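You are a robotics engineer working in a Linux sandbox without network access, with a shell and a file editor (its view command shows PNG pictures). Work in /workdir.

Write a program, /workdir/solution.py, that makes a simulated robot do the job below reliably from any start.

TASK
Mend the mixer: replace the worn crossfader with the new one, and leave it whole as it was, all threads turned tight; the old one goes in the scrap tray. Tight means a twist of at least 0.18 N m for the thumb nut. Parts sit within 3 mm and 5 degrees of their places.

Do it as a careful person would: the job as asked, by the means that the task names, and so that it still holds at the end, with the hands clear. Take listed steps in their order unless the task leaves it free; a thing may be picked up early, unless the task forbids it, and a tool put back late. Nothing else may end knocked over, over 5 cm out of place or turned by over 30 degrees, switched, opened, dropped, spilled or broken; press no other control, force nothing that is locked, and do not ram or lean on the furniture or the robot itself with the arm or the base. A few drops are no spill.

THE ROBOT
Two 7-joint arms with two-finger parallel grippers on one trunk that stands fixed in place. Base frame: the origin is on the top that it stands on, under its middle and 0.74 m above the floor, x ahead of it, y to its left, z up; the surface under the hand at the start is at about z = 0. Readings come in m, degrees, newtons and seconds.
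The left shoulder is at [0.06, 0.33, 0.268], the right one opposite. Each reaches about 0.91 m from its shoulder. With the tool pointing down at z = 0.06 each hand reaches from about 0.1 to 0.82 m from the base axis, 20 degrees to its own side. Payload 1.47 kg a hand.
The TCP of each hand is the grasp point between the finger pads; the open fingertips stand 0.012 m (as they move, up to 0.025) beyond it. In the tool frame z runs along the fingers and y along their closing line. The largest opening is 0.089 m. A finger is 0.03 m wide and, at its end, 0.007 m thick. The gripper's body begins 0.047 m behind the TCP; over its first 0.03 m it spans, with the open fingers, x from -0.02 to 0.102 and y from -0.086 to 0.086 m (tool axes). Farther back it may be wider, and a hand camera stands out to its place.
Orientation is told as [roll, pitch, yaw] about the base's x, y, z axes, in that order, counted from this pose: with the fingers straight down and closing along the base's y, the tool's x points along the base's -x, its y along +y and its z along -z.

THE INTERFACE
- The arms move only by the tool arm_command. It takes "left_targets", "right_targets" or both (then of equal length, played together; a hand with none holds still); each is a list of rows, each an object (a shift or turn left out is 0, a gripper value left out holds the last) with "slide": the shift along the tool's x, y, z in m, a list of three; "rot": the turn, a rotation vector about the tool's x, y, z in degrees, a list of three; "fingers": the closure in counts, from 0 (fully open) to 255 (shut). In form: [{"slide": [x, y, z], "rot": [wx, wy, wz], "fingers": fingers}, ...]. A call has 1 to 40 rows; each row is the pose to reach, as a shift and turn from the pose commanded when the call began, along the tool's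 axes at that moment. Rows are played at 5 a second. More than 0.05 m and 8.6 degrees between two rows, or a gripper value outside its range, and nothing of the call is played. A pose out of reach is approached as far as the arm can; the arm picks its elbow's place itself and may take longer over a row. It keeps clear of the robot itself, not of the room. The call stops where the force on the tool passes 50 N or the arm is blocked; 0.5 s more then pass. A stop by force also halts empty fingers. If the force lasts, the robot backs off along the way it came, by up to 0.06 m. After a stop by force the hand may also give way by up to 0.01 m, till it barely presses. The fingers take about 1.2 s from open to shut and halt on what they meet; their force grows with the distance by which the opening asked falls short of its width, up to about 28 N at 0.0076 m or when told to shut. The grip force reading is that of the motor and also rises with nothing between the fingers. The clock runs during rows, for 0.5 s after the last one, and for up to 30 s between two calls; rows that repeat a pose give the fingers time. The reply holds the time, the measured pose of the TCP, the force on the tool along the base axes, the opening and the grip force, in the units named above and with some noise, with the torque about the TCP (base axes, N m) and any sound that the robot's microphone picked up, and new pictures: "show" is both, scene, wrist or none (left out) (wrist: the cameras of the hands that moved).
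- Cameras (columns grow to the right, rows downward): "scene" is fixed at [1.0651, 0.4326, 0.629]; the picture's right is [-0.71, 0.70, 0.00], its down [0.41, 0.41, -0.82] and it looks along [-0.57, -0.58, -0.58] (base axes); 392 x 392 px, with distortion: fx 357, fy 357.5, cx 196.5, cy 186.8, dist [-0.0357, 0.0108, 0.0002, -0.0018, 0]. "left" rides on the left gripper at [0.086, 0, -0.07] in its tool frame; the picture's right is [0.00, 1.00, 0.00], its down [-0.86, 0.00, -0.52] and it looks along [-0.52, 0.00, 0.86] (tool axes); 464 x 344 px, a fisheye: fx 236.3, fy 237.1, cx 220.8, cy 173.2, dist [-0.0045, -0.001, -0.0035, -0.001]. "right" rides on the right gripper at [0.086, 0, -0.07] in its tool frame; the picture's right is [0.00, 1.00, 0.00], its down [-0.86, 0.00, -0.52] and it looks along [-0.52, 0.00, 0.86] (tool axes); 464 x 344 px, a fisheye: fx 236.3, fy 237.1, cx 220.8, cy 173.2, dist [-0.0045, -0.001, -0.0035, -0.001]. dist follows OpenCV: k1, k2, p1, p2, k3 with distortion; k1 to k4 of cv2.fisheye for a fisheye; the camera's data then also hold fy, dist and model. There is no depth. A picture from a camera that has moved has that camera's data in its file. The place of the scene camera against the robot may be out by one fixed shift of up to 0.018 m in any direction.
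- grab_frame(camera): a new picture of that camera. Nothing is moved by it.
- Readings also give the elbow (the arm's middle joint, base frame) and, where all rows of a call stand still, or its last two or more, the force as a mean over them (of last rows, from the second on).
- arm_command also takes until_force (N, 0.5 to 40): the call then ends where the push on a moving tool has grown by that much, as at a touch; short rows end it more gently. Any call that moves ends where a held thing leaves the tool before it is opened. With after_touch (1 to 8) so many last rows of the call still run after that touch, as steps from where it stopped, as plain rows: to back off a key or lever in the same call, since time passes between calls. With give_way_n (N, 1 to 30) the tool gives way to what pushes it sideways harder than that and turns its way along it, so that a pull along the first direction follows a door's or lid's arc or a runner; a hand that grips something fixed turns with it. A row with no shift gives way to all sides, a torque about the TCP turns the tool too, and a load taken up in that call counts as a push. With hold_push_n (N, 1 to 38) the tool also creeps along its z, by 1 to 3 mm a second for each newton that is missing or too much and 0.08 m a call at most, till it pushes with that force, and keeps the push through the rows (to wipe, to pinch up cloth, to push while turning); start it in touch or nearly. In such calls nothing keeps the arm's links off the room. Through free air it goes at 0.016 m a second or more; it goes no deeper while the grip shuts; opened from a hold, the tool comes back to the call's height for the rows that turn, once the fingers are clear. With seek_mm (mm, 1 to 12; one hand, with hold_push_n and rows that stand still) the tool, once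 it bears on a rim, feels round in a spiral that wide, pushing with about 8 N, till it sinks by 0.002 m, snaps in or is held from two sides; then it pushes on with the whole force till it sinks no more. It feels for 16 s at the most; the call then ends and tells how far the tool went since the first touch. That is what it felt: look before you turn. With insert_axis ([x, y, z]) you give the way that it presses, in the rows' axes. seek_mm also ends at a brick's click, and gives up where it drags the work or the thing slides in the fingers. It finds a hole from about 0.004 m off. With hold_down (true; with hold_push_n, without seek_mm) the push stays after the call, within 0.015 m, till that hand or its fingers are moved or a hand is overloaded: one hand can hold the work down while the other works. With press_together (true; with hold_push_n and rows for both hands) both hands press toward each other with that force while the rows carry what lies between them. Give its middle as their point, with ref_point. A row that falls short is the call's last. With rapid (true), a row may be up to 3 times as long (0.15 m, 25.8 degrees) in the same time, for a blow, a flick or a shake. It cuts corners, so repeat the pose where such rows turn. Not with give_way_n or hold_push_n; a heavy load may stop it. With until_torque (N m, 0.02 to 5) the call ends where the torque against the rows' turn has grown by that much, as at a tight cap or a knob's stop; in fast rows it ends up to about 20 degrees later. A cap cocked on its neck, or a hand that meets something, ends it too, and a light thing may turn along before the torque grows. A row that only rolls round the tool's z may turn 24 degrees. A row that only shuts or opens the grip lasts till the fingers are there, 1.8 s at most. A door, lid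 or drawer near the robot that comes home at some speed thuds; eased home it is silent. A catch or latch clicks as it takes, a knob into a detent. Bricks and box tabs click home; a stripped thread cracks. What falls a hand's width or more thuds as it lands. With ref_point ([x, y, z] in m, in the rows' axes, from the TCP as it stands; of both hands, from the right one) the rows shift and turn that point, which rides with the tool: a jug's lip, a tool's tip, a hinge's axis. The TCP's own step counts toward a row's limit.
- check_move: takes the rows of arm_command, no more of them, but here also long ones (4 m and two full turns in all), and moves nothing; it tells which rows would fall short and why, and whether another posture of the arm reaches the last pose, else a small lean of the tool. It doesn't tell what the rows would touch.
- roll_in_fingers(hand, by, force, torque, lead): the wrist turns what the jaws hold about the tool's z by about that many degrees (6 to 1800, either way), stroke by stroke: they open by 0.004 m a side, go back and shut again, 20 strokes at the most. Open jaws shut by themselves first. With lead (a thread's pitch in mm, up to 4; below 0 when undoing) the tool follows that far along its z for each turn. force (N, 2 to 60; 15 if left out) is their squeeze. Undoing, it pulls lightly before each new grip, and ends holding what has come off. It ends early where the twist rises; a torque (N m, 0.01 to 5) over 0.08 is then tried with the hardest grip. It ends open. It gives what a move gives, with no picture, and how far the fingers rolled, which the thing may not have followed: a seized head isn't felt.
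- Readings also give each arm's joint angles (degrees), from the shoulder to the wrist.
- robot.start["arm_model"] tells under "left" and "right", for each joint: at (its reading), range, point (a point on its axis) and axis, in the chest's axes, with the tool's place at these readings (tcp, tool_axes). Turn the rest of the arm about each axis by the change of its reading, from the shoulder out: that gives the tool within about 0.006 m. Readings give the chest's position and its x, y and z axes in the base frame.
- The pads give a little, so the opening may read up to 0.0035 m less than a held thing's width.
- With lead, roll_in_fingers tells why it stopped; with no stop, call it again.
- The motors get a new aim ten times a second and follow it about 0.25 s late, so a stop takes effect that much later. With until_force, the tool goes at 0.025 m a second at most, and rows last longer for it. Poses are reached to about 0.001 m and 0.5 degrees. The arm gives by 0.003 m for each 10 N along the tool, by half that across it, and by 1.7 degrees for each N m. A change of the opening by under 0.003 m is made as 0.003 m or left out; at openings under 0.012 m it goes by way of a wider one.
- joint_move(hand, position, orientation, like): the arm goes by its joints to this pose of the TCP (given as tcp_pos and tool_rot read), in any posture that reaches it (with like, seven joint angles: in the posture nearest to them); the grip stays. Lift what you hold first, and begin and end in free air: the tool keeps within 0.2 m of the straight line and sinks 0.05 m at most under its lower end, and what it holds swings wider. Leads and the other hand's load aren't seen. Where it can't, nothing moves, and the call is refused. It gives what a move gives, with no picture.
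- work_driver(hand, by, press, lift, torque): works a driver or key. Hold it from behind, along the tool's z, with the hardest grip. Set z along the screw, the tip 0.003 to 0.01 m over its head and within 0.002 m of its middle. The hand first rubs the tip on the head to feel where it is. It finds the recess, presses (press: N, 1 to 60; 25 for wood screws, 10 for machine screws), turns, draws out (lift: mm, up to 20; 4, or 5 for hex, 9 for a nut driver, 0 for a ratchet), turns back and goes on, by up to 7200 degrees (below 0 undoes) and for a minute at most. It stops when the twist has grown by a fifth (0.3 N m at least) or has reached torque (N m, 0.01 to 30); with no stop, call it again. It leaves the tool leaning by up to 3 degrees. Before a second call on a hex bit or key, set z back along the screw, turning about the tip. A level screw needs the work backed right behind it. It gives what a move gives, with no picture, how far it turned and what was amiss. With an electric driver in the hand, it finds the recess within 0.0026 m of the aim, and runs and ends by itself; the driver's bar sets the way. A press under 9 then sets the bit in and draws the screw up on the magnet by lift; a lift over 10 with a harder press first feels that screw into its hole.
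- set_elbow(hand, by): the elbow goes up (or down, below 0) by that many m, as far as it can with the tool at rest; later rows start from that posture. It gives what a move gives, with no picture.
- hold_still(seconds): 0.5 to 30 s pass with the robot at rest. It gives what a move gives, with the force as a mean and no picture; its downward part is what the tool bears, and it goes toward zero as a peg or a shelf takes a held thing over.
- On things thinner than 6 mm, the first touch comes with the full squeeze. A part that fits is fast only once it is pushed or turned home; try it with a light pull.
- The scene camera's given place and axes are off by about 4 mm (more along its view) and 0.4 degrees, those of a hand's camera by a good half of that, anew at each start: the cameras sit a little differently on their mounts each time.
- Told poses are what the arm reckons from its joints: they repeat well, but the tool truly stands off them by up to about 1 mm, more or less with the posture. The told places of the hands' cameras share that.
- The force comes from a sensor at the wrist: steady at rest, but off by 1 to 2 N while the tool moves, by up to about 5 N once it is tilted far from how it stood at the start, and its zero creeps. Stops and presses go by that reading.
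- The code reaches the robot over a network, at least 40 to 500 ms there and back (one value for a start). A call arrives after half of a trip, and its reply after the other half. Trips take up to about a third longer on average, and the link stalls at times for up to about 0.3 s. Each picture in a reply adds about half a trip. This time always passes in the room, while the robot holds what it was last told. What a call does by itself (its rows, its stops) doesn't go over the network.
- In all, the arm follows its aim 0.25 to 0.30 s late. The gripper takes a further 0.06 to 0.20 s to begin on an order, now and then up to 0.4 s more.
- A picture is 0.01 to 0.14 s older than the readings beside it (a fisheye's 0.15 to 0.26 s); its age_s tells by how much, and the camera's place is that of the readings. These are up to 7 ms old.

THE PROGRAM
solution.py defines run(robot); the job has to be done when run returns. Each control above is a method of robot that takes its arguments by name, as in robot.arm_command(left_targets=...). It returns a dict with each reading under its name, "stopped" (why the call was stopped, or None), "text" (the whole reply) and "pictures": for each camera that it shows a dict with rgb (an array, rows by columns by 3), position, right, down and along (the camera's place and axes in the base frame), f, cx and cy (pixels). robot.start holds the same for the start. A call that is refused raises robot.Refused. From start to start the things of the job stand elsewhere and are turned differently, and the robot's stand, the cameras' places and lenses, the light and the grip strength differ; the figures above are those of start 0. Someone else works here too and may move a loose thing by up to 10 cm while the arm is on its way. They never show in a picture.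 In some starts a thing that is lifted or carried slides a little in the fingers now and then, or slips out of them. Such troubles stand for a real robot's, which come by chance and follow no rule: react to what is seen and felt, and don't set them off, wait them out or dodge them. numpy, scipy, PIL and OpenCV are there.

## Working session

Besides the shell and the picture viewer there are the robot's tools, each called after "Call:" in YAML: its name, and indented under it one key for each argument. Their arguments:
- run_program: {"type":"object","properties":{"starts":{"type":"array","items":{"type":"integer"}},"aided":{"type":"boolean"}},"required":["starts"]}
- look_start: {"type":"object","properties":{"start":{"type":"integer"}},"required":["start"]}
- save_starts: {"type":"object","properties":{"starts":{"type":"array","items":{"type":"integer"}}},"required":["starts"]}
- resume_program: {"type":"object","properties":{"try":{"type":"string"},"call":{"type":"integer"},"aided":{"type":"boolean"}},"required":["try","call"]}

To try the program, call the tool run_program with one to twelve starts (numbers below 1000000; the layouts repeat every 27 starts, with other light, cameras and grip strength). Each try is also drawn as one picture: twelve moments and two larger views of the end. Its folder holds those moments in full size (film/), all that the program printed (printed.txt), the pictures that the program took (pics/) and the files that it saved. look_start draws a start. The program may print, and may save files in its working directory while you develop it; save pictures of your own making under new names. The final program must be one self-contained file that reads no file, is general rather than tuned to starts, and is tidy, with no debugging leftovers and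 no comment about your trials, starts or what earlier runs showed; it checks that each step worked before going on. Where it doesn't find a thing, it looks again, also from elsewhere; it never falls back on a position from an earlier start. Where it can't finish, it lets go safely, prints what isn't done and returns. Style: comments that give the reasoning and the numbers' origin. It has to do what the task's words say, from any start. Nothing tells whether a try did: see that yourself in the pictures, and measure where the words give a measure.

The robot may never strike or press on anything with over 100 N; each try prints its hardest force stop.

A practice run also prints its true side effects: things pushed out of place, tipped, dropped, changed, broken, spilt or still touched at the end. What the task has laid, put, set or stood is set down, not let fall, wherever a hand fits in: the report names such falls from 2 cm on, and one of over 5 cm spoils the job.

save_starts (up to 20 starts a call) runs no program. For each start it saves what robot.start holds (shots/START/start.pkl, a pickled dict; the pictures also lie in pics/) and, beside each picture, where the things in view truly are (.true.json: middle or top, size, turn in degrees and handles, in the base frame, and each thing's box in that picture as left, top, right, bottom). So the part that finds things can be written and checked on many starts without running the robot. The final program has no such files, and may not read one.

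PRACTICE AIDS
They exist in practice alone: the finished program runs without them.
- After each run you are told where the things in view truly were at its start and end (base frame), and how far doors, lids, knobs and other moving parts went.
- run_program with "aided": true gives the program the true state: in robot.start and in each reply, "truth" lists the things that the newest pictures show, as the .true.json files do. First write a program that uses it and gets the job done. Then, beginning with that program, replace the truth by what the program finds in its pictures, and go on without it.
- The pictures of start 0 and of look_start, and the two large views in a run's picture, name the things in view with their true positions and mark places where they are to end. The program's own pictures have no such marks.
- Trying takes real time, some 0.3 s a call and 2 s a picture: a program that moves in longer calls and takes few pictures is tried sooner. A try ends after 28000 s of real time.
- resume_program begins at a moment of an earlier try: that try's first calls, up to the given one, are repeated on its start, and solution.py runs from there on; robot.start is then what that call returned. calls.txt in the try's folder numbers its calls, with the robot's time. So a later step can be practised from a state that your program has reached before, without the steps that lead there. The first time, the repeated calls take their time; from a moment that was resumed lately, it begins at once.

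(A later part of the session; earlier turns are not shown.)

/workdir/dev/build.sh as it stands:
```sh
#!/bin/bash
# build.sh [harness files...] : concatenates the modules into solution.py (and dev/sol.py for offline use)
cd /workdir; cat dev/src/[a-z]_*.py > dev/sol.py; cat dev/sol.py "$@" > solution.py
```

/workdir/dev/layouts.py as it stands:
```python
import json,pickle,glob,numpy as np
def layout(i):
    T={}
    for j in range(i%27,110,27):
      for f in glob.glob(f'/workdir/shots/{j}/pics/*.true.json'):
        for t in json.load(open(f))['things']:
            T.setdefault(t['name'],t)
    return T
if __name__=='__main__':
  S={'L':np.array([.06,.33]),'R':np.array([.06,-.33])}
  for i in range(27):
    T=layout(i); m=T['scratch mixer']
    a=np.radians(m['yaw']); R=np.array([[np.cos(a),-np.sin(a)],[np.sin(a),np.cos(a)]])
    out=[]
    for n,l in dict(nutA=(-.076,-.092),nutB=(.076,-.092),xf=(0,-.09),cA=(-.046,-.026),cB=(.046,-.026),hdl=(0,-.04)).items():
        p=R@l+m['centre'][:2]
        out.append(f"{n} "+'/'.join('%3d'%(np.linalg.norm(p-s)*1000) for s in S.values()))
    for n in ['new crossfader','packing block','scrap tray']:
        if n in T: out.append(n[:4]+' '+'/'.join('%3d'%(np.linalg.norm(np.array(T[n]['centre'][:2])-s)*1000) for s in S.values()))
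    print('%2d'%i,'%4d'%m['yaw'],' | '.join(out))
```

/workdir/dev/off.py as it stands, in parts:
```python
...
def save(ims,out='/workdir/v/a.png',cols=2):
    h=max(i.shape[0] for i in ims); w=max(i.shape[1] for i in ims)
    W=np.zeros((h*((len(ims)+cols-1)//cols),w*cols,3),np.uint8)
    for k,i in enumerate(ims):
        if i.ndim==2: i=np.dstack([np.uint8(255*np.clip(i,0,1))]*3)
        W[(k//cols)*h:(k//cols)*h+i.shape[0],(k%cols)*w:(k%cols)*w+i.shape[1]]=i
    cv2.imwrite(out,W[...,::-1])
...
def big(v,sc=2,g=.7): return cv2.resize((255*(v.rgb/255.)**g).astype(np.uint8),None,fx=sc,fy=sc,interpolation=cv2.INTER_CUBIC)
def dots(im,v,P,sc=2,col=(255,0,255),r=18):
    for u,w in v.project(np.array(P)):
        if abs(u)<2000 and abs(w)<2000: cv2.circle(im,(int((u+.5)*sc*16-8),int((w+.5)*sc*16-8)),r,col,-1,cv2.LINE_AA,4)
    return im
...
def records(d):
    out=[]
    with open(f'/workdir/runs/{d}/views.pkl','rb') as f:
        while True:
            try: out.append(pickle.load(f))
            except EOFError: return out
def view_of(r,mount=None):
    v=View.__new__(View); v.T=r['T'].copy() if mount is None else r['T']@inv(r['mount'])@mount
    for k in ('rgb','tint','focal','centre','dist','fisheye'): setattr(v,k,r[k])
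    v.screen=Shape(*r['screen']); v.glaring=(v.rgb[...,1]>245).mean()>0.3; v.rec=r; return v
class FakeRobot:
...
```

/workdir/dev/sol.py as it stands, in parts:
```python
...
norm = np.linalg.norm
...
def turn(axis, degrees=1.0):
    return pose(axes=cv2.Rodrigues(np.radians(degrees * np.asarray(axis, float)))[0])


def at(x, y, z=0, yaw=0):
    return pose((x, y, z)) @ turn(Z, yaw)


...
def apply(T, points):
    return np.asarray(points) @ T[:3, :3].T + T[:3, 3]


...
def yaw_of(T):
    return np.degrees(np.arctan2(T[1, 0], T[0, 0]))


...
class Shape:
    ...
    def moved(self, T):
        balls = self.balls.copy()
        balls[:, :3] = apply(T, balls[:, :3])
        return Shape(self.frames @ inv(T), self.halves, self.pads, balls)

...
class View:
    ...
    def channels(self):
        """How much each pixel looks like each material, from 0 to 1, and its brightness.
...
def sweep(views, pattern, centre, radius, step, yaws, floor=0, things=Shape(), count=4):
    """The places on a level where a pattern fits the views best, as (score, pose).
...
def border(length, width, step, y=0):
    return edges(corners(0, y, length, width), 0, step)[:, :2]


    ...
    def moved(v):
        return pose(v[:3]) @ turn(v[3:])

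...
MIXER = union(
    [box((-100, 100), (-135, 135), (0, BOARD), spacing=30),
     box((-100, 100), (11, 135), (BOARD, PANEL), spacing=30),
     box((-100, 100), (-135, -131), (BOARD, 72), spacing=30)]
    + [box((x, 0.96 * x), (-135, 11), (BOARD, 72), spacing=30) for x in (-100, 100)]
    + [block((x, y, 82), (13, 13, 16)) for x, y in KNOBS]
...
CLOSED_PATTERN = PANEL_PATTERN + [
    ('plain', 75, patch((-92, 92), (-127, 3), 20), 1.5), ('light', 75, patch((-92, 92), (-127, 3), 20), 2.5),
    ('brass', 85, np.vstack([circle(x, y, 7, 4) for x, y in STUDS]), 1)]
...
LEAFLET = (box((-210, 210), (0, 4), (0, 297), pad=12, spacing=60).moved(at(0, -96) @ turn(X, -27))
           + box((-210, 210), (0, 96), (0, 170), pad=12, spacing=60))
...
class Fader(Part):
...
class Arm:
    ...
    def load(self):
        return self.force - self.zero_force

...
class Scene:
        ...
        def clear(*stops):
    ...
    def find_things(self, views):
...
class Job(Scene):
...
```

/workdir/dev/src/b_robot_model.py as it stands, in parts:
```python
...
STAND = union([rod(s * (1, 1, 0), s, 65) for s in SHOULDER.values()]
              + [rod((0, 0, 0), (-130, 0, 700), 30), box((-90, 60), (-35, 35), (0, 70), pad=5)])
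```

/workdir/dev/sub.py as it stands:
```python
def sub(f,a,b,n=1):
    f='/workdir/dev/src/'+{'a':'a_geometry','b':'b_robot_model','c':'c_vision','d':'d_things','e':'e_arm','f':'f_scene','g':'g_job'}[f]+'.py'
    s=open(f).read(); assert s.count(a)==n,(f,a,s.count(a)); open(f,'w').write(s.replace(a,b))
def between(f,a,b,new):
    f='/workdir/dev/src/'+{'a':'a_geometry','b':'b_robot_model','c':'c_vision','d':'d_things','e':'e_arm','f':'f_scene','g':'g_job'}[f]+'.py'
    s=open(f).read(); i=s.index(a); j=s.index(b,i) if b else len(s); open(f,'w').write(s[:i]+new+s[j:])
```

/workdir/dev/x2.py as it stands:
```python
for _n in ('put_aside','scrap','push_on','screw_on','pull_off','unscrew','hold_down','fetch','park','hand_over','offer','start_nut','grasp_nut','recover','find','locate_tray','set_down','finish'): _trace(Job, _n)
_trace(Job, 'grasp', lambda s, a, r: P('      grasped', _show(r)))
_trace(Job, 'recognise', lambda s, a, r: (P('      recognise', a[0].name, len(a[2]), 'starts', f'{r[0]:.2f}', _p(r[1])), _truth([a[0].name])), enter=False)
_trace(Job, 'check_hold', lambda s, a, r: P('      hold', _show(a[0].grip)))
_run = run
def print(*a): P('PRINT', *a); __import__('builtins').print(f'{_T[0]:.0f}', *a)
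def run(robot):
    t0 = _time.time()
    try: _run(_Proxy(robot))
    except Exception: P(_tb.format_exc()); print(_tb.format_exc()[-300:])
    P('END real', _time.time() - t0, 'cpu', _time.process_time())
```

```bash
cd /workdir; cat dev/src/c_vision.py
```

```text
# -------------------------------------------------------------------------- pictures

def table_tint(rgb):
    """The table's colour as log ratios red / green and blue / green: the white balance."""
    f = cv2.GaussianBlur(rgb.astype(np.float32), (0, 0), 1.5) + 4
    tints = np.log(f[..., ::2] / f[..., 1:2])[f[..., 1] > 50]
    tint = np.array([-0.2, -0.17])  # the usual grey green
    for radius in (0.2, 0.12, 0.08):
        near = tints[norm(tints - tint, axis=1) < radius]
        if len(near) > 500:
            tint = np.median(near, axis=0)
    return tint


def closed(image, size):
    """The image with its dark spots filled, up to that size."""
    return cv2.morphologyEx(image, cv2.MORPH_CLOSE, np.ones((size, size)))


class View:
    """One picture, where it was taken from, and what of the robot stood in its way."""

    def __init__(self, picture, mount, tint, screen):
        u, _, v = np.linalg.svd(np.transpose([picture[k] for k in ('right', 'down', 'along')]))
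        self.T = pose(np.multiply(picture['position'], 1000), u @ v) @ mount
        self.rgb, self.tint, self.screen = picture['rgb'], tint, screen
        self.focal = np.array([picture['f'], picture['fy']])
        self.centre = np.array([picture['cx'], picture['cy']])
        self.dist, self.fisheye = picture['dist'], picture['model'] == 'fisheye'
        self.glaring = (self.rgb[..., 1] > 245).mean() > 0.3  # too bright to tell colours

    def project(self, points):
        x, y, z = apply(inv(self.T), points).T
        k = self.dist
        if self.fisheye:
            r = np.hypot(x, y) + 1e-9
            t = np.arctan2(r, z)
            scale = t * np.polyval([k[3], k[2], k[1], k[0], 1], t * t) / r
        else:
            z = np.maximum(z, 1)
            scale = np.polyval([k[4], k[1], k[0], 1], np.minimum((x * x + y * y) / z ** 2, 2)) / z
        return np.c_[x, y] * scale[:, None] * self.focal + self.centre

    def sees(self, points, things=Shape()):
        uv, eye = self.project(points), self.T[:3, 3]
        seen = ((uv > 3) & (uv < np.subtract(self.rgb.shape[1::-1], 4))).all(1)
        if self.fisheye:  # the lens leaves the picture's corners black
            seen &= norm((uv - self.centre) / self.focal, axis=1) < 1.03
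        inside = points[seen]
        seen[seen] = ~(self.screen.hides(eye, inside, grow=2) | things.hides(eye, inside))
        return seen

    def sample(self, channel, uv):
        uv = uv.astype(np.float32)
        return cv2.remap(self.channels[channel], uv[..., 0], uv[..., 1], cv2.INTER_LINEAR,
                         borderMode=cv2.BORDER_REPLICATE)

    def read(self, channel, points):
        return self.sample(channel, self.project(points)[None])[0]

    @cached_property
    def channels(self):
        """How much each pixel looks like each material, from 0 to 1, and its brightness.

        Colours are log ratios against the table's, so that light and shade drop out.
        In (warm, cool): grey is (0.23, 0.16), paper (0.27, 0.05), wood (0.5, -0.2),
        brass (0.5, -0.8), red (1.3, 0.1) and blue (-0.5, 0.8). White lettering is closed over.
        A shadow is black as well; 'dark' has no upper end, so a black thing's edge still shows in it.
        """
        f = cv2.GaussianBlur(self.rgb.astype(np.float32), (0, 0), 0.7) + 4
        warm, cool = np.moveaxis(np.log(f[..., ::2] / f[..., 1:2]) - self.tint, 2, 0)
        warm, cool, grey = warm.astype(np.float32), cool.astype(np.float32), f.mean(2)
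        table = ramp(np.hypot(warm, cool), 0.2, 0.11)
        lit = grey[(table > 0.5) & (grey > 40)]
        level = float(np.median(lit)) if len(lit) > 500 else 110.0
        shade = np.log(grey / level + 0.1) - 0.1
        table *= ramp(shade, -1.5, -1.1)
        plain = ramp(np.hypot(warm - 0.23, cool - 0.13), 0.22, 0.12)
        coloured = ramp(shade, -1.9, -1.5)  # in the black, colour is only noise
        glare = 0.5 * ramp(shade, 0.25, 0.45) * (1 - table)  # shiny faces turn white: no vote either way
        black = np.maximum(ramp(closed(shade, 55) - shade, 0.35, 0.95), plain * closed(table, 55))
        return {
            'shade': shade,
            'table': table,
            'plain': plain,
            'light': ramp(shade, -0.6, 0.6),
            'paper': ramp(np.hypot(warm - 0.27, cool - 0.04), 0.2, 0.1) * ramp(shade, -0.7, -0.3),
            'red': closed(ramp(warm + cool, 0.45, 0.95) * ramp(warm, 0.4, 0.7) * coloured, 9),
            'brass': np.maximum(ramp(-cool, 0.05, 0.5) * ramp(warm, 0.05, 0.25) * coloured, glare),
            'brown': closed(ramp(warm - cool, 0.25, 0.55) * ramp(warm, 1.05, 0.85) * coloured, 9),
            'blue': np.maximum(closed(ramp(cool - warm, 0.15, 0.6) * coloured, 11), glare),
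            'black': black,
            'dark': 0.3 * black - shade + cv2.GaussianBlur(1.6 * warm + 1.2 * cool, (0, 0), 0.8),
        }


def plan_view(views, channels, xs, ys, z, things):
    """Maps of the plane at height z: +1 for each view that shows the material, -1 if not."""
    points = np.stack(np.broadcast_arrays(xs[:, None], ys[None], z), -1).reshape(-1, 3)
    maps = {channel: np.zeros((len(xs), len(ys)), np.float32) for channel in channels}
    for view in [view for view in views if not view.glaring] or views:
        seen = view.sees(points, things).reshape(len(xs), len(ys))
        uv = view.project(points).reshape(len(xs), len(ys), 2)
        for channel in channels:
            maps[channel] += seen * (2 * view.sample(channel, uv) - 1)
    return maps


def peaks(scores, spacing, count):
    """The highest cells of a map, that far apart, as (score, i, j)."""
    for _ in range(count):
        i, j = np.unravel_index(scores.argmax(), scores.shape)
        yield scores[i, j], i, j
        scores[max(i - spacing, 0):i + spacing + 1, max(j - spacing, 0):j + spacing + 1] = -9


def sweep(views, pattern, centre, radius, step, yaws, floor=0, things=Shape(), count=4):
    """The places on a level where a pattern fits the views best, as (score, pose).

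    A pattern is a list of (material, height, points, weight): a weight above 0 wants
    that material at those points, one below 0 wants anything else.
    """
    n = int(radius / step)
    rim = int(max(norm(points, axis=1).max() for _, _, points, _ in pattern) / step) + 1
    xs, ys = (c + step * np.arange(-n - rim, n + rim + 1) for c in centre[:2])
    maps = {z: plan_view(views, {c for c, h, _, _ in pattern if h == z}, xs, ys, floor + z, things)
            for z in {z for _, z, _, _ in pattern}}
    scores = np.zeros((len(yaws), 2 * n + 1, 2 * n + 1), np.float32)
    for score, yaw in zip(scores, yaws):
        for channel, z, points, weight in pattern:
            votes = maps[z][channel] * (weight / len(points))
            for i, j in np.rint(points @ turn(Z, -yaw)[:2, :2] / step).astype(int) + rim:
                score += votes[i:i + 2 * n + 1, j:j + 2 * n + 1]
    best = scores.max(0) / sum(abs(weight) for *_, weight in pattern)
    return [(score, at(xs[rim + i], ys[rim + j], floor, yaws[scores[:, i, j].argmax()]))
            for score, i, j in peaks(best, rim // 2, count)]


def islands(views, channel, centre, radius, floor, things, count):
    """The places on a level that have an edge all round them, 6 to 15 mm off, as (score, pose).

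    That finds a small part however it lies. The soft rim of a shadow gives no such edge.
    """
    def shifted(image, by):
        return np.roll(image, -np.rint(by).astype(int), (0, 1))

    step = 1 if radius < 100 else 2
    xs, ys = (c + np.arange(-radius - 16, radius + 17, step) for c in centre[:2])
    rim, scores = 16 // step, []
    for view in views:
        image = plan_view([view], [channel], xs, ys, floor + 9, things)[channel]
        image[image == 0], score = np.nan, 0  # out of sight
        for way in circle(0, 0, 1, 16):
            edge = np.nan_to_num(ramp(shifted(image, -way) - shifted(image, way), 0, 1), nan=0.25)
            score += np.max([shifted(edge, way * r / step) for r in range(6, 16, step)], axis=0) / 16
        scores.append(cv2.GaussianBlur(score, (0, 0), 1.5 / step)[rim:-rim, rim:-rim])
    return [(score, at(xs[rim + i], ys[rim + j], floor))
            for score, i, j in peaks(np.max(scores, axis=0), 10 // step, count)]


def patch(xs, ys, step):
    """Points that fill a rectangle."""
    return np.array(list(product(*(np.linspace(a, b, int((b - a) / step) + 1) for a, b in (xs, ys)))))


def corners(x, y, length, width):
    return [(x + i * length / 2, y + j * width / 2) for i, j in ((-1, -1), (1, -1), (1, 1), (-1, 1))]


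def circle(x, y, radius, sides=12, start=0):
    a = np.radians(start + np.arange(sides) * 360 / sides)
    return np.c_[x + radius * np.cos(a), y + radius * np.sin(a)]


def edges(polygon, z=None, step=5, skip=()):
    """Points along a polygon's sides, each with its side's direction (n x 6).

    Counterclockwise from the camera, it is brighter within than without.
    """
    polygon = np.array(polygon, float) if z is None else np.c_[polygon, np.full(len(polygon), z)]
    found = []
    for i, (a, b) in enumerate(zip(polygon, np.roll(polygon, -1, axis=0))):
        n = max(int(norm(b - a) / step), 1)
        if i not in skip:
            found += [np.r_[a + (b - a) * (k + 0.5) / n, unit(b - a)] for k in range(n)]
    return np.array(found)


def border(length, width, step, y=0):
    return edges(corners(0, y, length, width), 0, step)[:, :2]


def find_steps(view, channel, points, ways, radius):
    """Looks across each projected edge point for the channel's step, within radius pixels."""
    uv = view.project(points)
    along = view.project(points + 0.1 * ways) - uv
    along /= norm(along, axis=1, keepdims=True) + 1e-9
    out = along[:, ::-1] * (-1, 1)
    offsets = np.arange(-radius - 1.5, radius + 1.6, 0.5)
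    line = uv[:, None] + offsets[:, None] * out[:, None]
    profile, shade = (sum(view.sample(name, line + k * along[:, None]) for k in (-1, 0, 1)) / 3
                      for name in (channel, 'shade'))
    if channel == 'shade':  # a blurred edge lies halfway in brightness, not in its log
        profile = np.exp(shade - shade.max(1, keepdims=True))
    elif channel == 'brass':  # a nut's side is too dark to have a colour, so its lit top is used
        lit = profile * np.exp(shade)
        profile = lit / (lit.max(1, keepdims=True) + 1e-6) * profile.max(1, keepdims=True)
    steps, offsets = profile[:, :-4] - profile[:, 4:], offsets[2:-2]
    k = np.argmax(steps[:, 1:-1] * np.exp(-0.5 * (offsets[1:-1] / radius) ** 2), axis=1) + 1
    a, b, c = (steps[np.arange(len(k)), k + i] for i in (-1, 0, 1))
    offset = offsets[k] + 0.25 * np.clip((a - c) / np.minimum(a - 2 * b + c, -1e-6), -1, 1)
    return uv + out * offset[:, None], out, (b >= a) & (b >= c) & (b > 0.13)


LEVEL = (6, 6, 0, 0, 0, 4)  # how far a thing that stands level may be off: mm and degrees
MOUNT = (2.5, 2.5, 3, 0.25, 0.25, 0.25)  # the same for a hand's camera, from the task's text


def fit(views, outline, T, channel='shade', spread=LEVEL, things=lambda T: Shape(),
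        radii=(8, 6, 4, 2.5, 2, 2), mount=False, within=1):
    """Moves a model until its edges lie on those in the views.

    outline(view, T) gives the model's edges in its own frame. With mount, the views'
    common camera is corrected too. Returns the pose, the share of the visible edge
    points that match, their number, and the camera's correction.
    """
    def moved(v):
        return pose(v[:3]) @ turn(v[3:])

    def errors(v):
        for view, told in zip(views, cameras):
            view.T = told @ moved(v[6:])
        model = pose(v[:3]) @ T @ pose(axes=(inv(T) @ turn(v[3:6]) @ T)[:3, :3])
        return model, np.concatenate([((view.project(apply(model, own)) - uv) * out).sum(1)
                                      for view, own, uv, out in matches] + [np.zeros(0)])

    cameras, matches, visible = [view.T for view in views], [], 0
    scale = np.r_[spread, np.multiply(MOUNT, mount)]
    free, v = np.flatnonzero(scale), np.zeros(12)
    model, error = errors(v)
    for radius in radii:
        matches, visible, around = [], 0, things(model)
        for view in views:
            own = outline(view, model)
            own = own[view.sees(apply(model, own[:, :3]), around)]
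            if len(own):
                uv, out, good = find_steps(view, channel, apply(model, own[:, :3]),
                                           own[:, 3:] @ model[:3, :3].T, radius)
                matches.append((view, own[good, :3], uv[good], out[good]))
                visible += len(own)
        for _ in range(3):  # Gauss-Newton; wrong matches weigh little, and spread is a prior
            error = errors(v)[1]
            slope = np.transpose([errors(v + 0.01 * scale * np.eye(12)[i])[1] - error
                                  for i in free]) / 0.01
            weighted = slope.T / (1 + (3 * error / radius) ** 2)
            v[free] -= scale[free] * np.linalg.solve(weighted @ slope + np.eye(len(free)),
                                                     weighted @ error + v[free] / scale[free])
        model, error = errors(v)
    for view, told in zip(views, cameras):
        view.T = told
    matched = int((np.abs(error) < within).sum())
    return model, matched / max(visible, 1), matched, moved(v[6:])
```

```bash
cd /workdir; grep -E "sweep|TRUE" runs/029_start106/log.txt | head -12; python3 - <<'EOF'
import sys; sys.path.insert(0,'/workdir/dev')
from off import *
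R=records('029_start106')
r=R[6]; print(r['tray'][:3,3],r['leaflet'][:3,3],yaw_of(r['leaflet']))
ims=[]
for i in range(6):
    v=view_of(R[i]); im=big(v,1); dots(im,v,apply(r['tray'],np.c_[border(140,100,14),np.full(len(border(140,100,14)),30)]),1); ims.append(cv2.resize(im,None,fx=1.3,fy=1.3)); print(v.glaring)
save(ims,cols=3)
EOF
```

```text
  20       sweep table 3.04 (520 -160 0) -92;
  20       sweep plain 1.45 (226 -104 0) -100;
  20       sweep red 0.81 (474 -306 0) 90;
  20       sweep brown 1.88 (90 96 0) 90;
  20       sweep blue 1.46 (36 -210 0) 105;
  20       TRUE scratch mixer (231 -105 45) -97.0 0
  20       TRUE new crossfader (123 211 9) 34.0 90
  20       TRUE leaflet (515 -169 133) -91.0 0
  46       sweep plain 1.56 (230 -104 0) -98; 0.29 (118 -84 0) -102;
  46       TRUE scratch mixer (231 -105 45) -97.0 0
  70       sweep plain 1.60 (231 -105 0) -97; 0.25 (211 -217 0) -103;
  70       TRUE scratch mixer (231 -105 45) -97.0 0
[ 474. -306.    0.] [ 520. -160.    0.] -91.99999999999999
False
False
False
False
False
False
```

View /workdir/v/a.png

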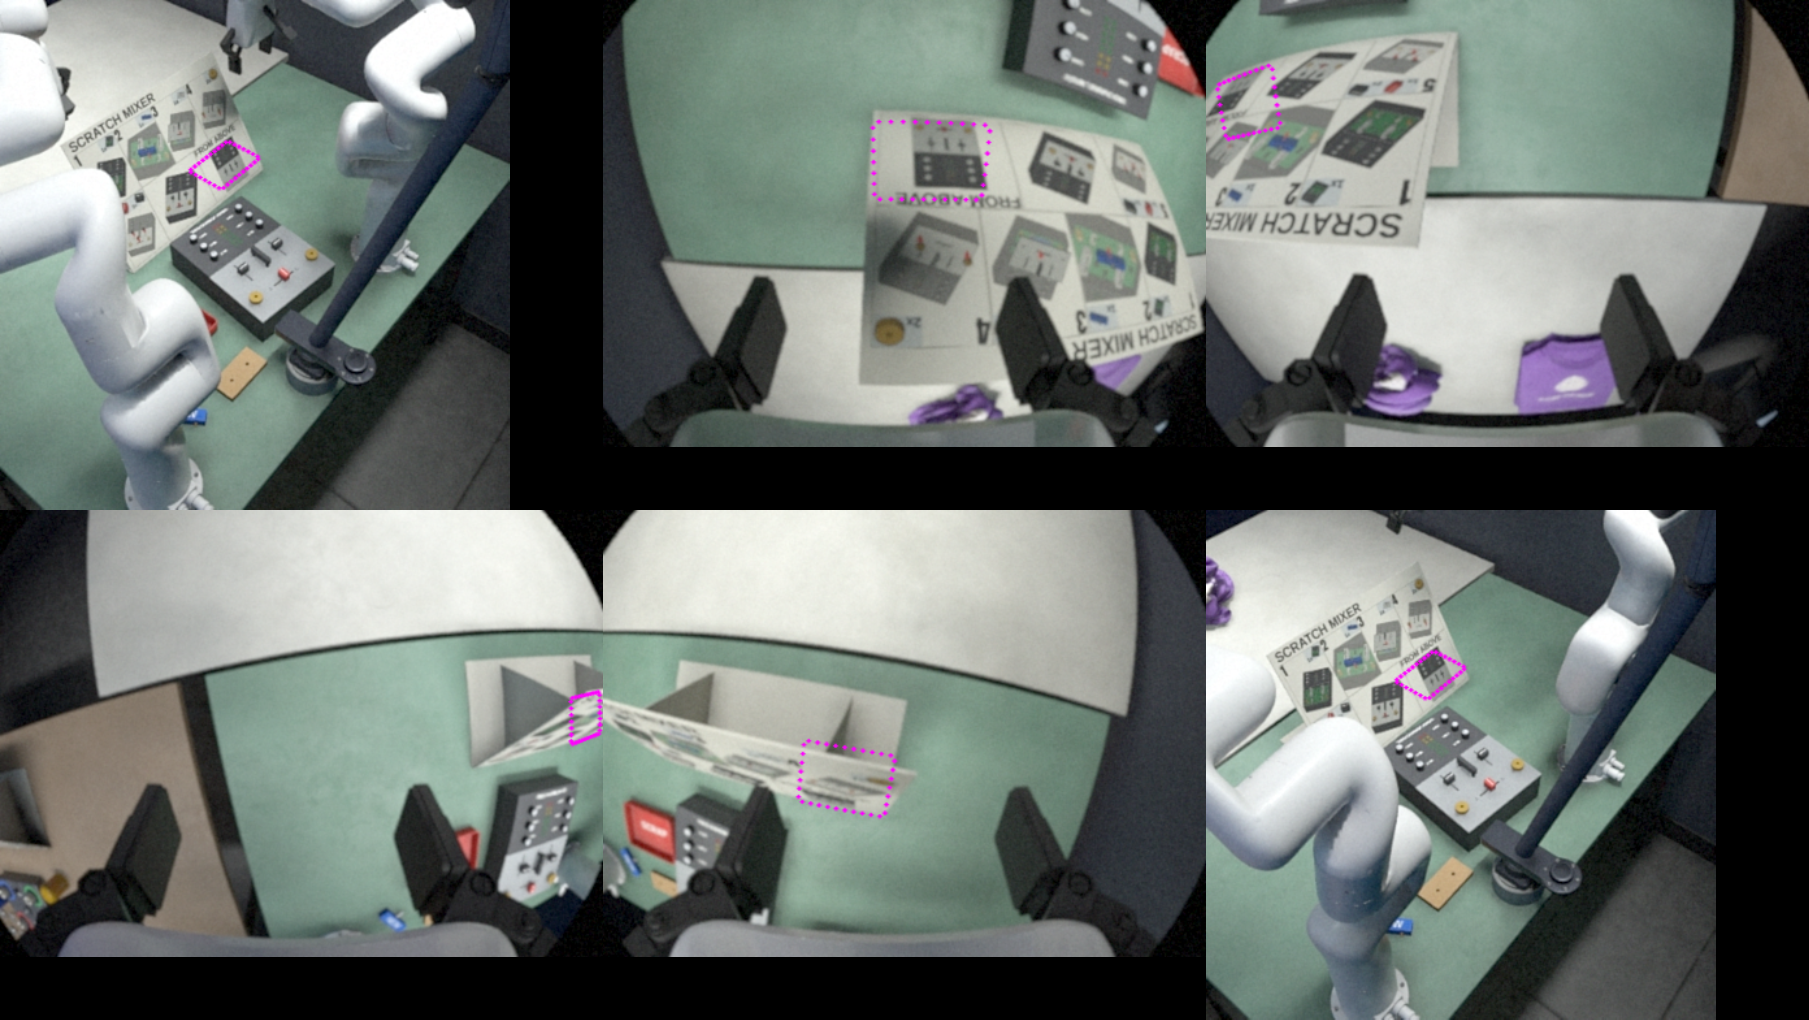

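```bash
cd /workdir; cat > v/evsurvey.py <<'EOF'
import sys,os; sys.path.insert(0,'/workdir/dev')
from off import *
import sol
def first(d,n=6):
    out=[]
    with open(f'/workdir/runs/{d}/views.pkl','rb') as f:
        try:
            while len(out)<n: out.append(pickle.load(f))
        except EOFError: pass
    return out
S0=sol.sweep; log=[]
def sw(*a,**k):
    k['count']=2; r=S0(*a,**k); log.append(r); return r
sol.sweep=sw
seen=set(); ds=[]
for d in sorted(os.listdir('/workdir/runs'),reverse=True):
    if '_start' in d and os.path.exists(f'/workdir/runs/{d}/views.pkl') and int(d[:3])>=16:
        n=int(d.split('start')[1])
        if n not in seen:
            R=first(d)
            if len(R)==6 and [r['cam'] for r in R[3:]]==['left','right','scene'] and R[5]['t']<40: seen.add(n); ds.append((n,R))
ds.sort(key=lambda x:x[0]%27)
pid=os.fork()
for n,R in ds[pid>0::2]:
    j=Job(FakeRobot()); log.clear(); views=[view_of(r) for r in R]
    ok=j.find_things(views); L=layout(n%27); s=f'{n%27:2d} {n:3d} {ok!s:5}'
    for name,r in zip(('leaflet','scratch mixer','scrap tray','packing block','new crossfader'),log):
        e=norm(r[0][1][:2,3]-np.multiply(L[name]['centre'][:2],1000)) if name in L else -1
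        s+=f' | {name[-6:]} {r[0][0]:.2f}/{r[1][0]:.2f} e{e:.0f}'+('!!' if e>25 else '')
    print(s,flush=True)
if pid: os.wait()
EOF
cat > /tmp/e1.py <<'EOF'
import sys; sys.path.insert(0,'/workdir/dev')
from sub import *
between('c', "    scores = np.zeros((len(yaws), 2 * n + 1, 2 * n + 1), np.float32)", "    return [(score, at(xs[rim + i], ys[rim + j], floor, yaws", """    wanted, unwanted = np.zeros((2, len(yaws), 2 * n + 1, 2 * n + 1), np.float32)
    for (k, yaw), (channel, z, points, weight) in product(enumerate(yaws), pattern):
        votes, score = maps[z][channel] * (weight / len(points)), (wanted if weight > 0 else unwanted)[k]
        for i, j in np.rint(points @ turn(Z, -yaw)[:2, :2] / step).astype(int) + rim:
            score += votes[i:i + 2 * n + 1, j:j + 2 * n + 1]
    scores = np.minimum(wanted + unwanted, 4 * wanted)  # else any hidden spot would score
    best = scores.max(0) / sum(abs(weight) for *_, weight in pattern)
""")
EOF
OMP_NUM_THREADS=1 timeout 280 python3 v/evsurvey.py | sort -n > v/survey_before.txt; grep -c . v/survey_before.txt; grep '!!\|False' v/survey_before.txt
python3 /tmp/e1.py; dev/build.sh dev/harness.py dev/x2.py; OMP_NUM_THREADS=1 timeout 280 python3 v/evsurvey.py | sort -n
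```

```text
36
12  39 True  | eaflet 3.24/2.31 e25!! |  mixer 2.66/1.41 e2 | p tray 4.28/2.48 e2 |  block 4.92/2.78 e6 | sfader 2.59/1.73 e20
17  44 True  | eaflet 1.98/1.80 e52!! |  mixer 2.23/1.46 e4 | p tray 0.83/0.76 e96!! |  block 1.29/1.08 e287!! | sfader 1.36/0.97 e-1
25 106 True  | eaflet 3.04/1.94 e10 |  mixer 1.45/1.45 e5 | p tray 0.81/0.78 e472!! |  block 1.88/1.31 e12 | sfader 1.46/1.42 e430!!
 0  54 True  | eaflet 3.22/2.32 e11 |  mixer 2.58/1.41 e4 | p tray 3.19/1.58 e3 |  block 3.66/1.90 e3 | sfader 4.32/0.75 e12
 2  29 True  | eaflet 2.97/2.12 e16 |  mixer 2.63/1.13 e6 | p tray 4.41/1.61 e4 |  block 5.10/2.43 e4 | sfader 5.36/2.78 e2
 3  30 True  | eaflet 3.20/1.79 e4 |  mixer 3.10/1.28 e3 | p tray 4.78/1.72 e4 |  block 5.18/2.39 e-1 | sfader 3.20/1.83 e7
 4  31 True  | eaflet 3.47/2.19 e14 |  mixer 2.70/1.37 e8 | p tray 3.79/1.84 e6 |  block 4.34/2.07 e-1 | sfader 4.71/2.44 e6
 4  85 True  | eaflet 3.09/2.09 e6 |  mixer 3.01/1.23 e0 | p tray 4.24/2.09 e3 |  block 5.25/2.65 e-1 | sfader 5.20/2.73 e3
 5  32 True  | eaflet 3.26/2.12 e7 |  mixer 2.59/1.25 e4 | p tray 4.29/1.85 e2 |  block 5.59/2.63 e-1 | sfader 5.03/2.68 e4
 6  60 True  | eaflet 3.16/2.07 e14 |  mixer 2.36/1.37 e5 | p tray 3.92/1.65 e1 |  block 4.27/1.91 e-1 | sfader 3.75/2.10 e9
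 7  61 True  | eaflet 3.12/2.01 e6 |  mixer 2.64/1.16 e6 | p tray 3.30/1.09 e10 |  block 3.95/1.96 e-1 | sfader 4.76/2.86 e5
 7  88 True  | eaflet 3.43/1.91 e6 |  mixer 2.90/1.24 e6 | p tray 2.97/0.85 e8 |  block 3.76/1.75 e-1 | sfader 4.61/2.47 e6
 8  62 True  | eaflet 2.70/1.88 e9 |  mixer 2.53/1.14 e3 | p tray 3.91/1.45 e10 |  block 4.77/2.33 e-1 | sfader 5.08/2.55 e6
 9  63 True  | eaflet 3.54/2.38 e12 |  mixer 2.88/1.29 e3 | p tray 3.93/1.87 e4 |  block 4.03/1.92 e4 | sfader 4.28/2.01 e6
10  37 True  | eaflet 3.64/2.25 e6 |  mixer 2.79/1.19 e4 | p tray 3.58/1.51 e8 |  block 4.07/1.93 e-1 | sfader 2.95/1.57 e8
10  91 True  | eaflet 2.87/1.95 e6 |  mixer 2.31/1.18 e4 | p tray 2.79/1.13 e3 |  block 3.02/1.60 e-1 | sfader 2.12/0.97 e8
12  39 True  | eaflet 3.24/2.31 e25!! |  mixer 2.66/1.41 e2 | p tray 4.28/2.48 e2 |  block 4.92/2.78 e6 | sfader 2.59/1.26 e20
13  67 True  | eaflet 3.63/2.45 e6 |  mixer 2.50/1.24 e2 | p tray 3.56/1.38 e4 |  block 4.02/1.91 e-1 | sfader 3.24/2.02 e10
14  68 True  | eaflet 3.38/2.16 e10 |  mixer 2.78/1.36 e9 | p tray 3.89/0.92 e5 |  block 4.43/1.97 e-1 | sfader 4.32/2.55 e1
15  69 True  | eaflet 2.58/1.70 e7 |  mixer 3.26/1.04 e4 | p tray 4.66/2.14 e12 |  block 5.00/2.48 e6 | sfader 4.38/2.06 e7
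15  96 True  | eaflet 2.61/1.74 e3 |  mixer 2.95/1.27 e4 | p tray 4.43/1.77 e6 |  block 5.43/2.80 e4 | sfader 3.63/1.98 e13
16  70 True  | eaflet 3.44/2.10 e9 |  mixer 2.99/1.18 e9 | p tray 4.35/1.48 e4 |  block 4.41/1.91 e4 | sfader 4.64/2.66 e8
16  97 True  | eaflet 3.30/1.90 e1 |  mixer 3.15/1.05 e2 | p tray 4.97/2.05 e4 |  block 5.17/2.38 e4 | sfader 4.68/2.33 e3
17  44 False | eaflet 1.98/1.80 e52!! |  mixer 2.23/1.46 e4 | p tray 0.00/0.00 e854!! |  block 1.29/1.08 e287!! | sfader 0.50/0.49 e-1
18  45 True  | eaflet 3.07/2.18 e9 |  mixer 2.94/1.28 e6 | p tray 4.14/1.86 e17 |  block 4.69/2.52 e-1 | sfader 5.77/2.85 e6
18  72 True  | eaflet 3.00/1.96 e6 |  mixer 2.32/1.14 e7 | p tray 4.62/1.97 e11 |  block 4.32/2.18 e-1 | sfader 4.40/2.46 e8
19  73 True  | eaflet 3.46/2.16 e7 |  mixer 2.96/1.22 e7 | p tray 4.35/2.05 e16 |  block 5.02/2.12 e-1 | sfader 4.47/2.48 e12
19 100 True  | eaflet 2.94/1.99 e15 |  mixer 2.89/1.15 e9 | p tray 3.92/1.60 e4 |  block 4.27/1.86 e-1 | sfader 3.70/1.92 e13
20  47 True  | eaflet 3.26/2.19 e10 |  mixer 2.77/1.15 e6 | p tray 5.02/2.20 e4 |  block 5.25/2.70 e-1 | sfader 5.19/2.71 e7
20  74 True  | eaflet 3.23/2.29 e10 |  mixer 2.33/1.28 e6 | p tray 3.63/1.46 e4 |  block 4.84/2.77 e-1 | sfader 3.90/1.91 e7
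20 101 True  | eaflet 3.46/2.21 e20 |  mixer 2.87/1.32 e5 | p tray 4.35/1.93 e7 |  block 4.82/2.49 e-1 | sfader 4.46/2.51 e2
21  75 True  | eaflet 3.32/2.04 e18 |  mixer 2.89/1.42 e5 | p tray 3.90/1.30 e14 |  block 4.26/2.15 e15 | sfader 3.64/1.59 e5
22  76 True  | eaflet 3.18/2.36 e14 |  mixer 3.24/1.15 e4 | p tray 4.75/1.88 e6 |  block 5.29/2.65 e-1 | sfader 3.63/1.84 e8
22 103 True  | eaflet 3.16/1.87 e6 |  mixer 3.10/1.24 e4 | p tray 4.32/1.53 e8 |  block 4.98/2.29 e-1 | sfader 4.56/2.08 e8
23  50 True  | eaflet 2.78/1.94 e7 |  mixer 2.54/1.15 e5 | p tray 5.27/2.06 e4 |  block 5.22/2.31 e-1 | sfader 4.43/2.62 e8
24  51 True  | eaflet 3.22/2.05 e9 |  mixer 2.66/1.30 e1 | p tray 3.99/1.30 e16 |  block 5.51/2.51 e6 | sfader 5.63/2.96 e9
25  52 True  | eaflet 3.43/2.14 e5 |  mixer 2.20/1.12 e3 | p tray 4.06/1.65 e3 |  block 2.46/1.38 e2 | sfader 2.81/1.22 e6
25 106 False | eaflet 3.04/1.94 e10 |  mixer 1.45/1.45 e5 | p tray 0.64/0.45 e15 |  block 1.88/1.31 e12 | sfader 1.46/1.42 e430!!
26  80 True  | eaflet 2.90/1.82 e7 |  mixer 3.01/1.25 e3 | p tray 4.84/1.31 e7 |  block 5.49/2.63 e-1 | sfader 4.81/2.20 e6
```

```bash
cd /workdir; python3 - <<'EOF'
import sys; sys.path.insert(0,'/workdir/dev')
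from off import *
R=records('029_start106')
v=view_of(R[5]); im=big(v,2); dots(im,v,[(36,-210,14),(123,211,14)],2,r=60); dots(im,v,STAND.balls[:,:3],2,col=(0,255,255))
ims=[im,cv2.resize(v.channels['blue'],None,fx=2,fy=2)]
save(ims,cols=2)
views=[view_of(r) for r in R[:6]]; r=R[6]
known=MIXER.moved(r['mixer'])+LEAFLET.moved(r['leaflet'])
f=Fader('n','blue',None)
for k in (known,known+STAND):
    print([(round(s,2),T[:2,3]) for s,T in sweep(views,f.pattern,(450,0),600,6,np.arange(0,180,15),things=k,count=5)])
print([(round(s,2),T[:2,3],yaw_of(T)) for s,T in sweep(views,CLOSED_PATTERN,(450,0),600,8,np.arange(0,360,5),count=5)])
EOF
```

```text
[(np.float32(1.46), array([  36., -210.])), (np.float32(1.42), array([  30., -144.])), (np.float32(1.38), array([  42., -276.])), (np.float32(1.33), array([  60., -426.])), (np.float32(1.32), array([ 24., -96.]))]
[(np.float32(0.66), array([144., 240.])), (np.float32(0.43), array([126., 210.])), (np.float32(0.29), array([ 96., 204.])), (np.float32(0.25), array([126., 270.])), (np.float32(0.24), array([114., 240.]))]
[(np.float32(1.45), array([ 226., -104.]), np.float64(-100.0)), (np.float32(1.45), array([ 786., -408.]), np.float64(80.0)), (np.float32(1.41), array([ 770., -288.]), np.float64(180.0)), (np.float32(1.38), array([762., 128.]), np.float64(5.0)), (np.float32(1.36), array([ 770., -152.]), np.float64(0.0))]
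```

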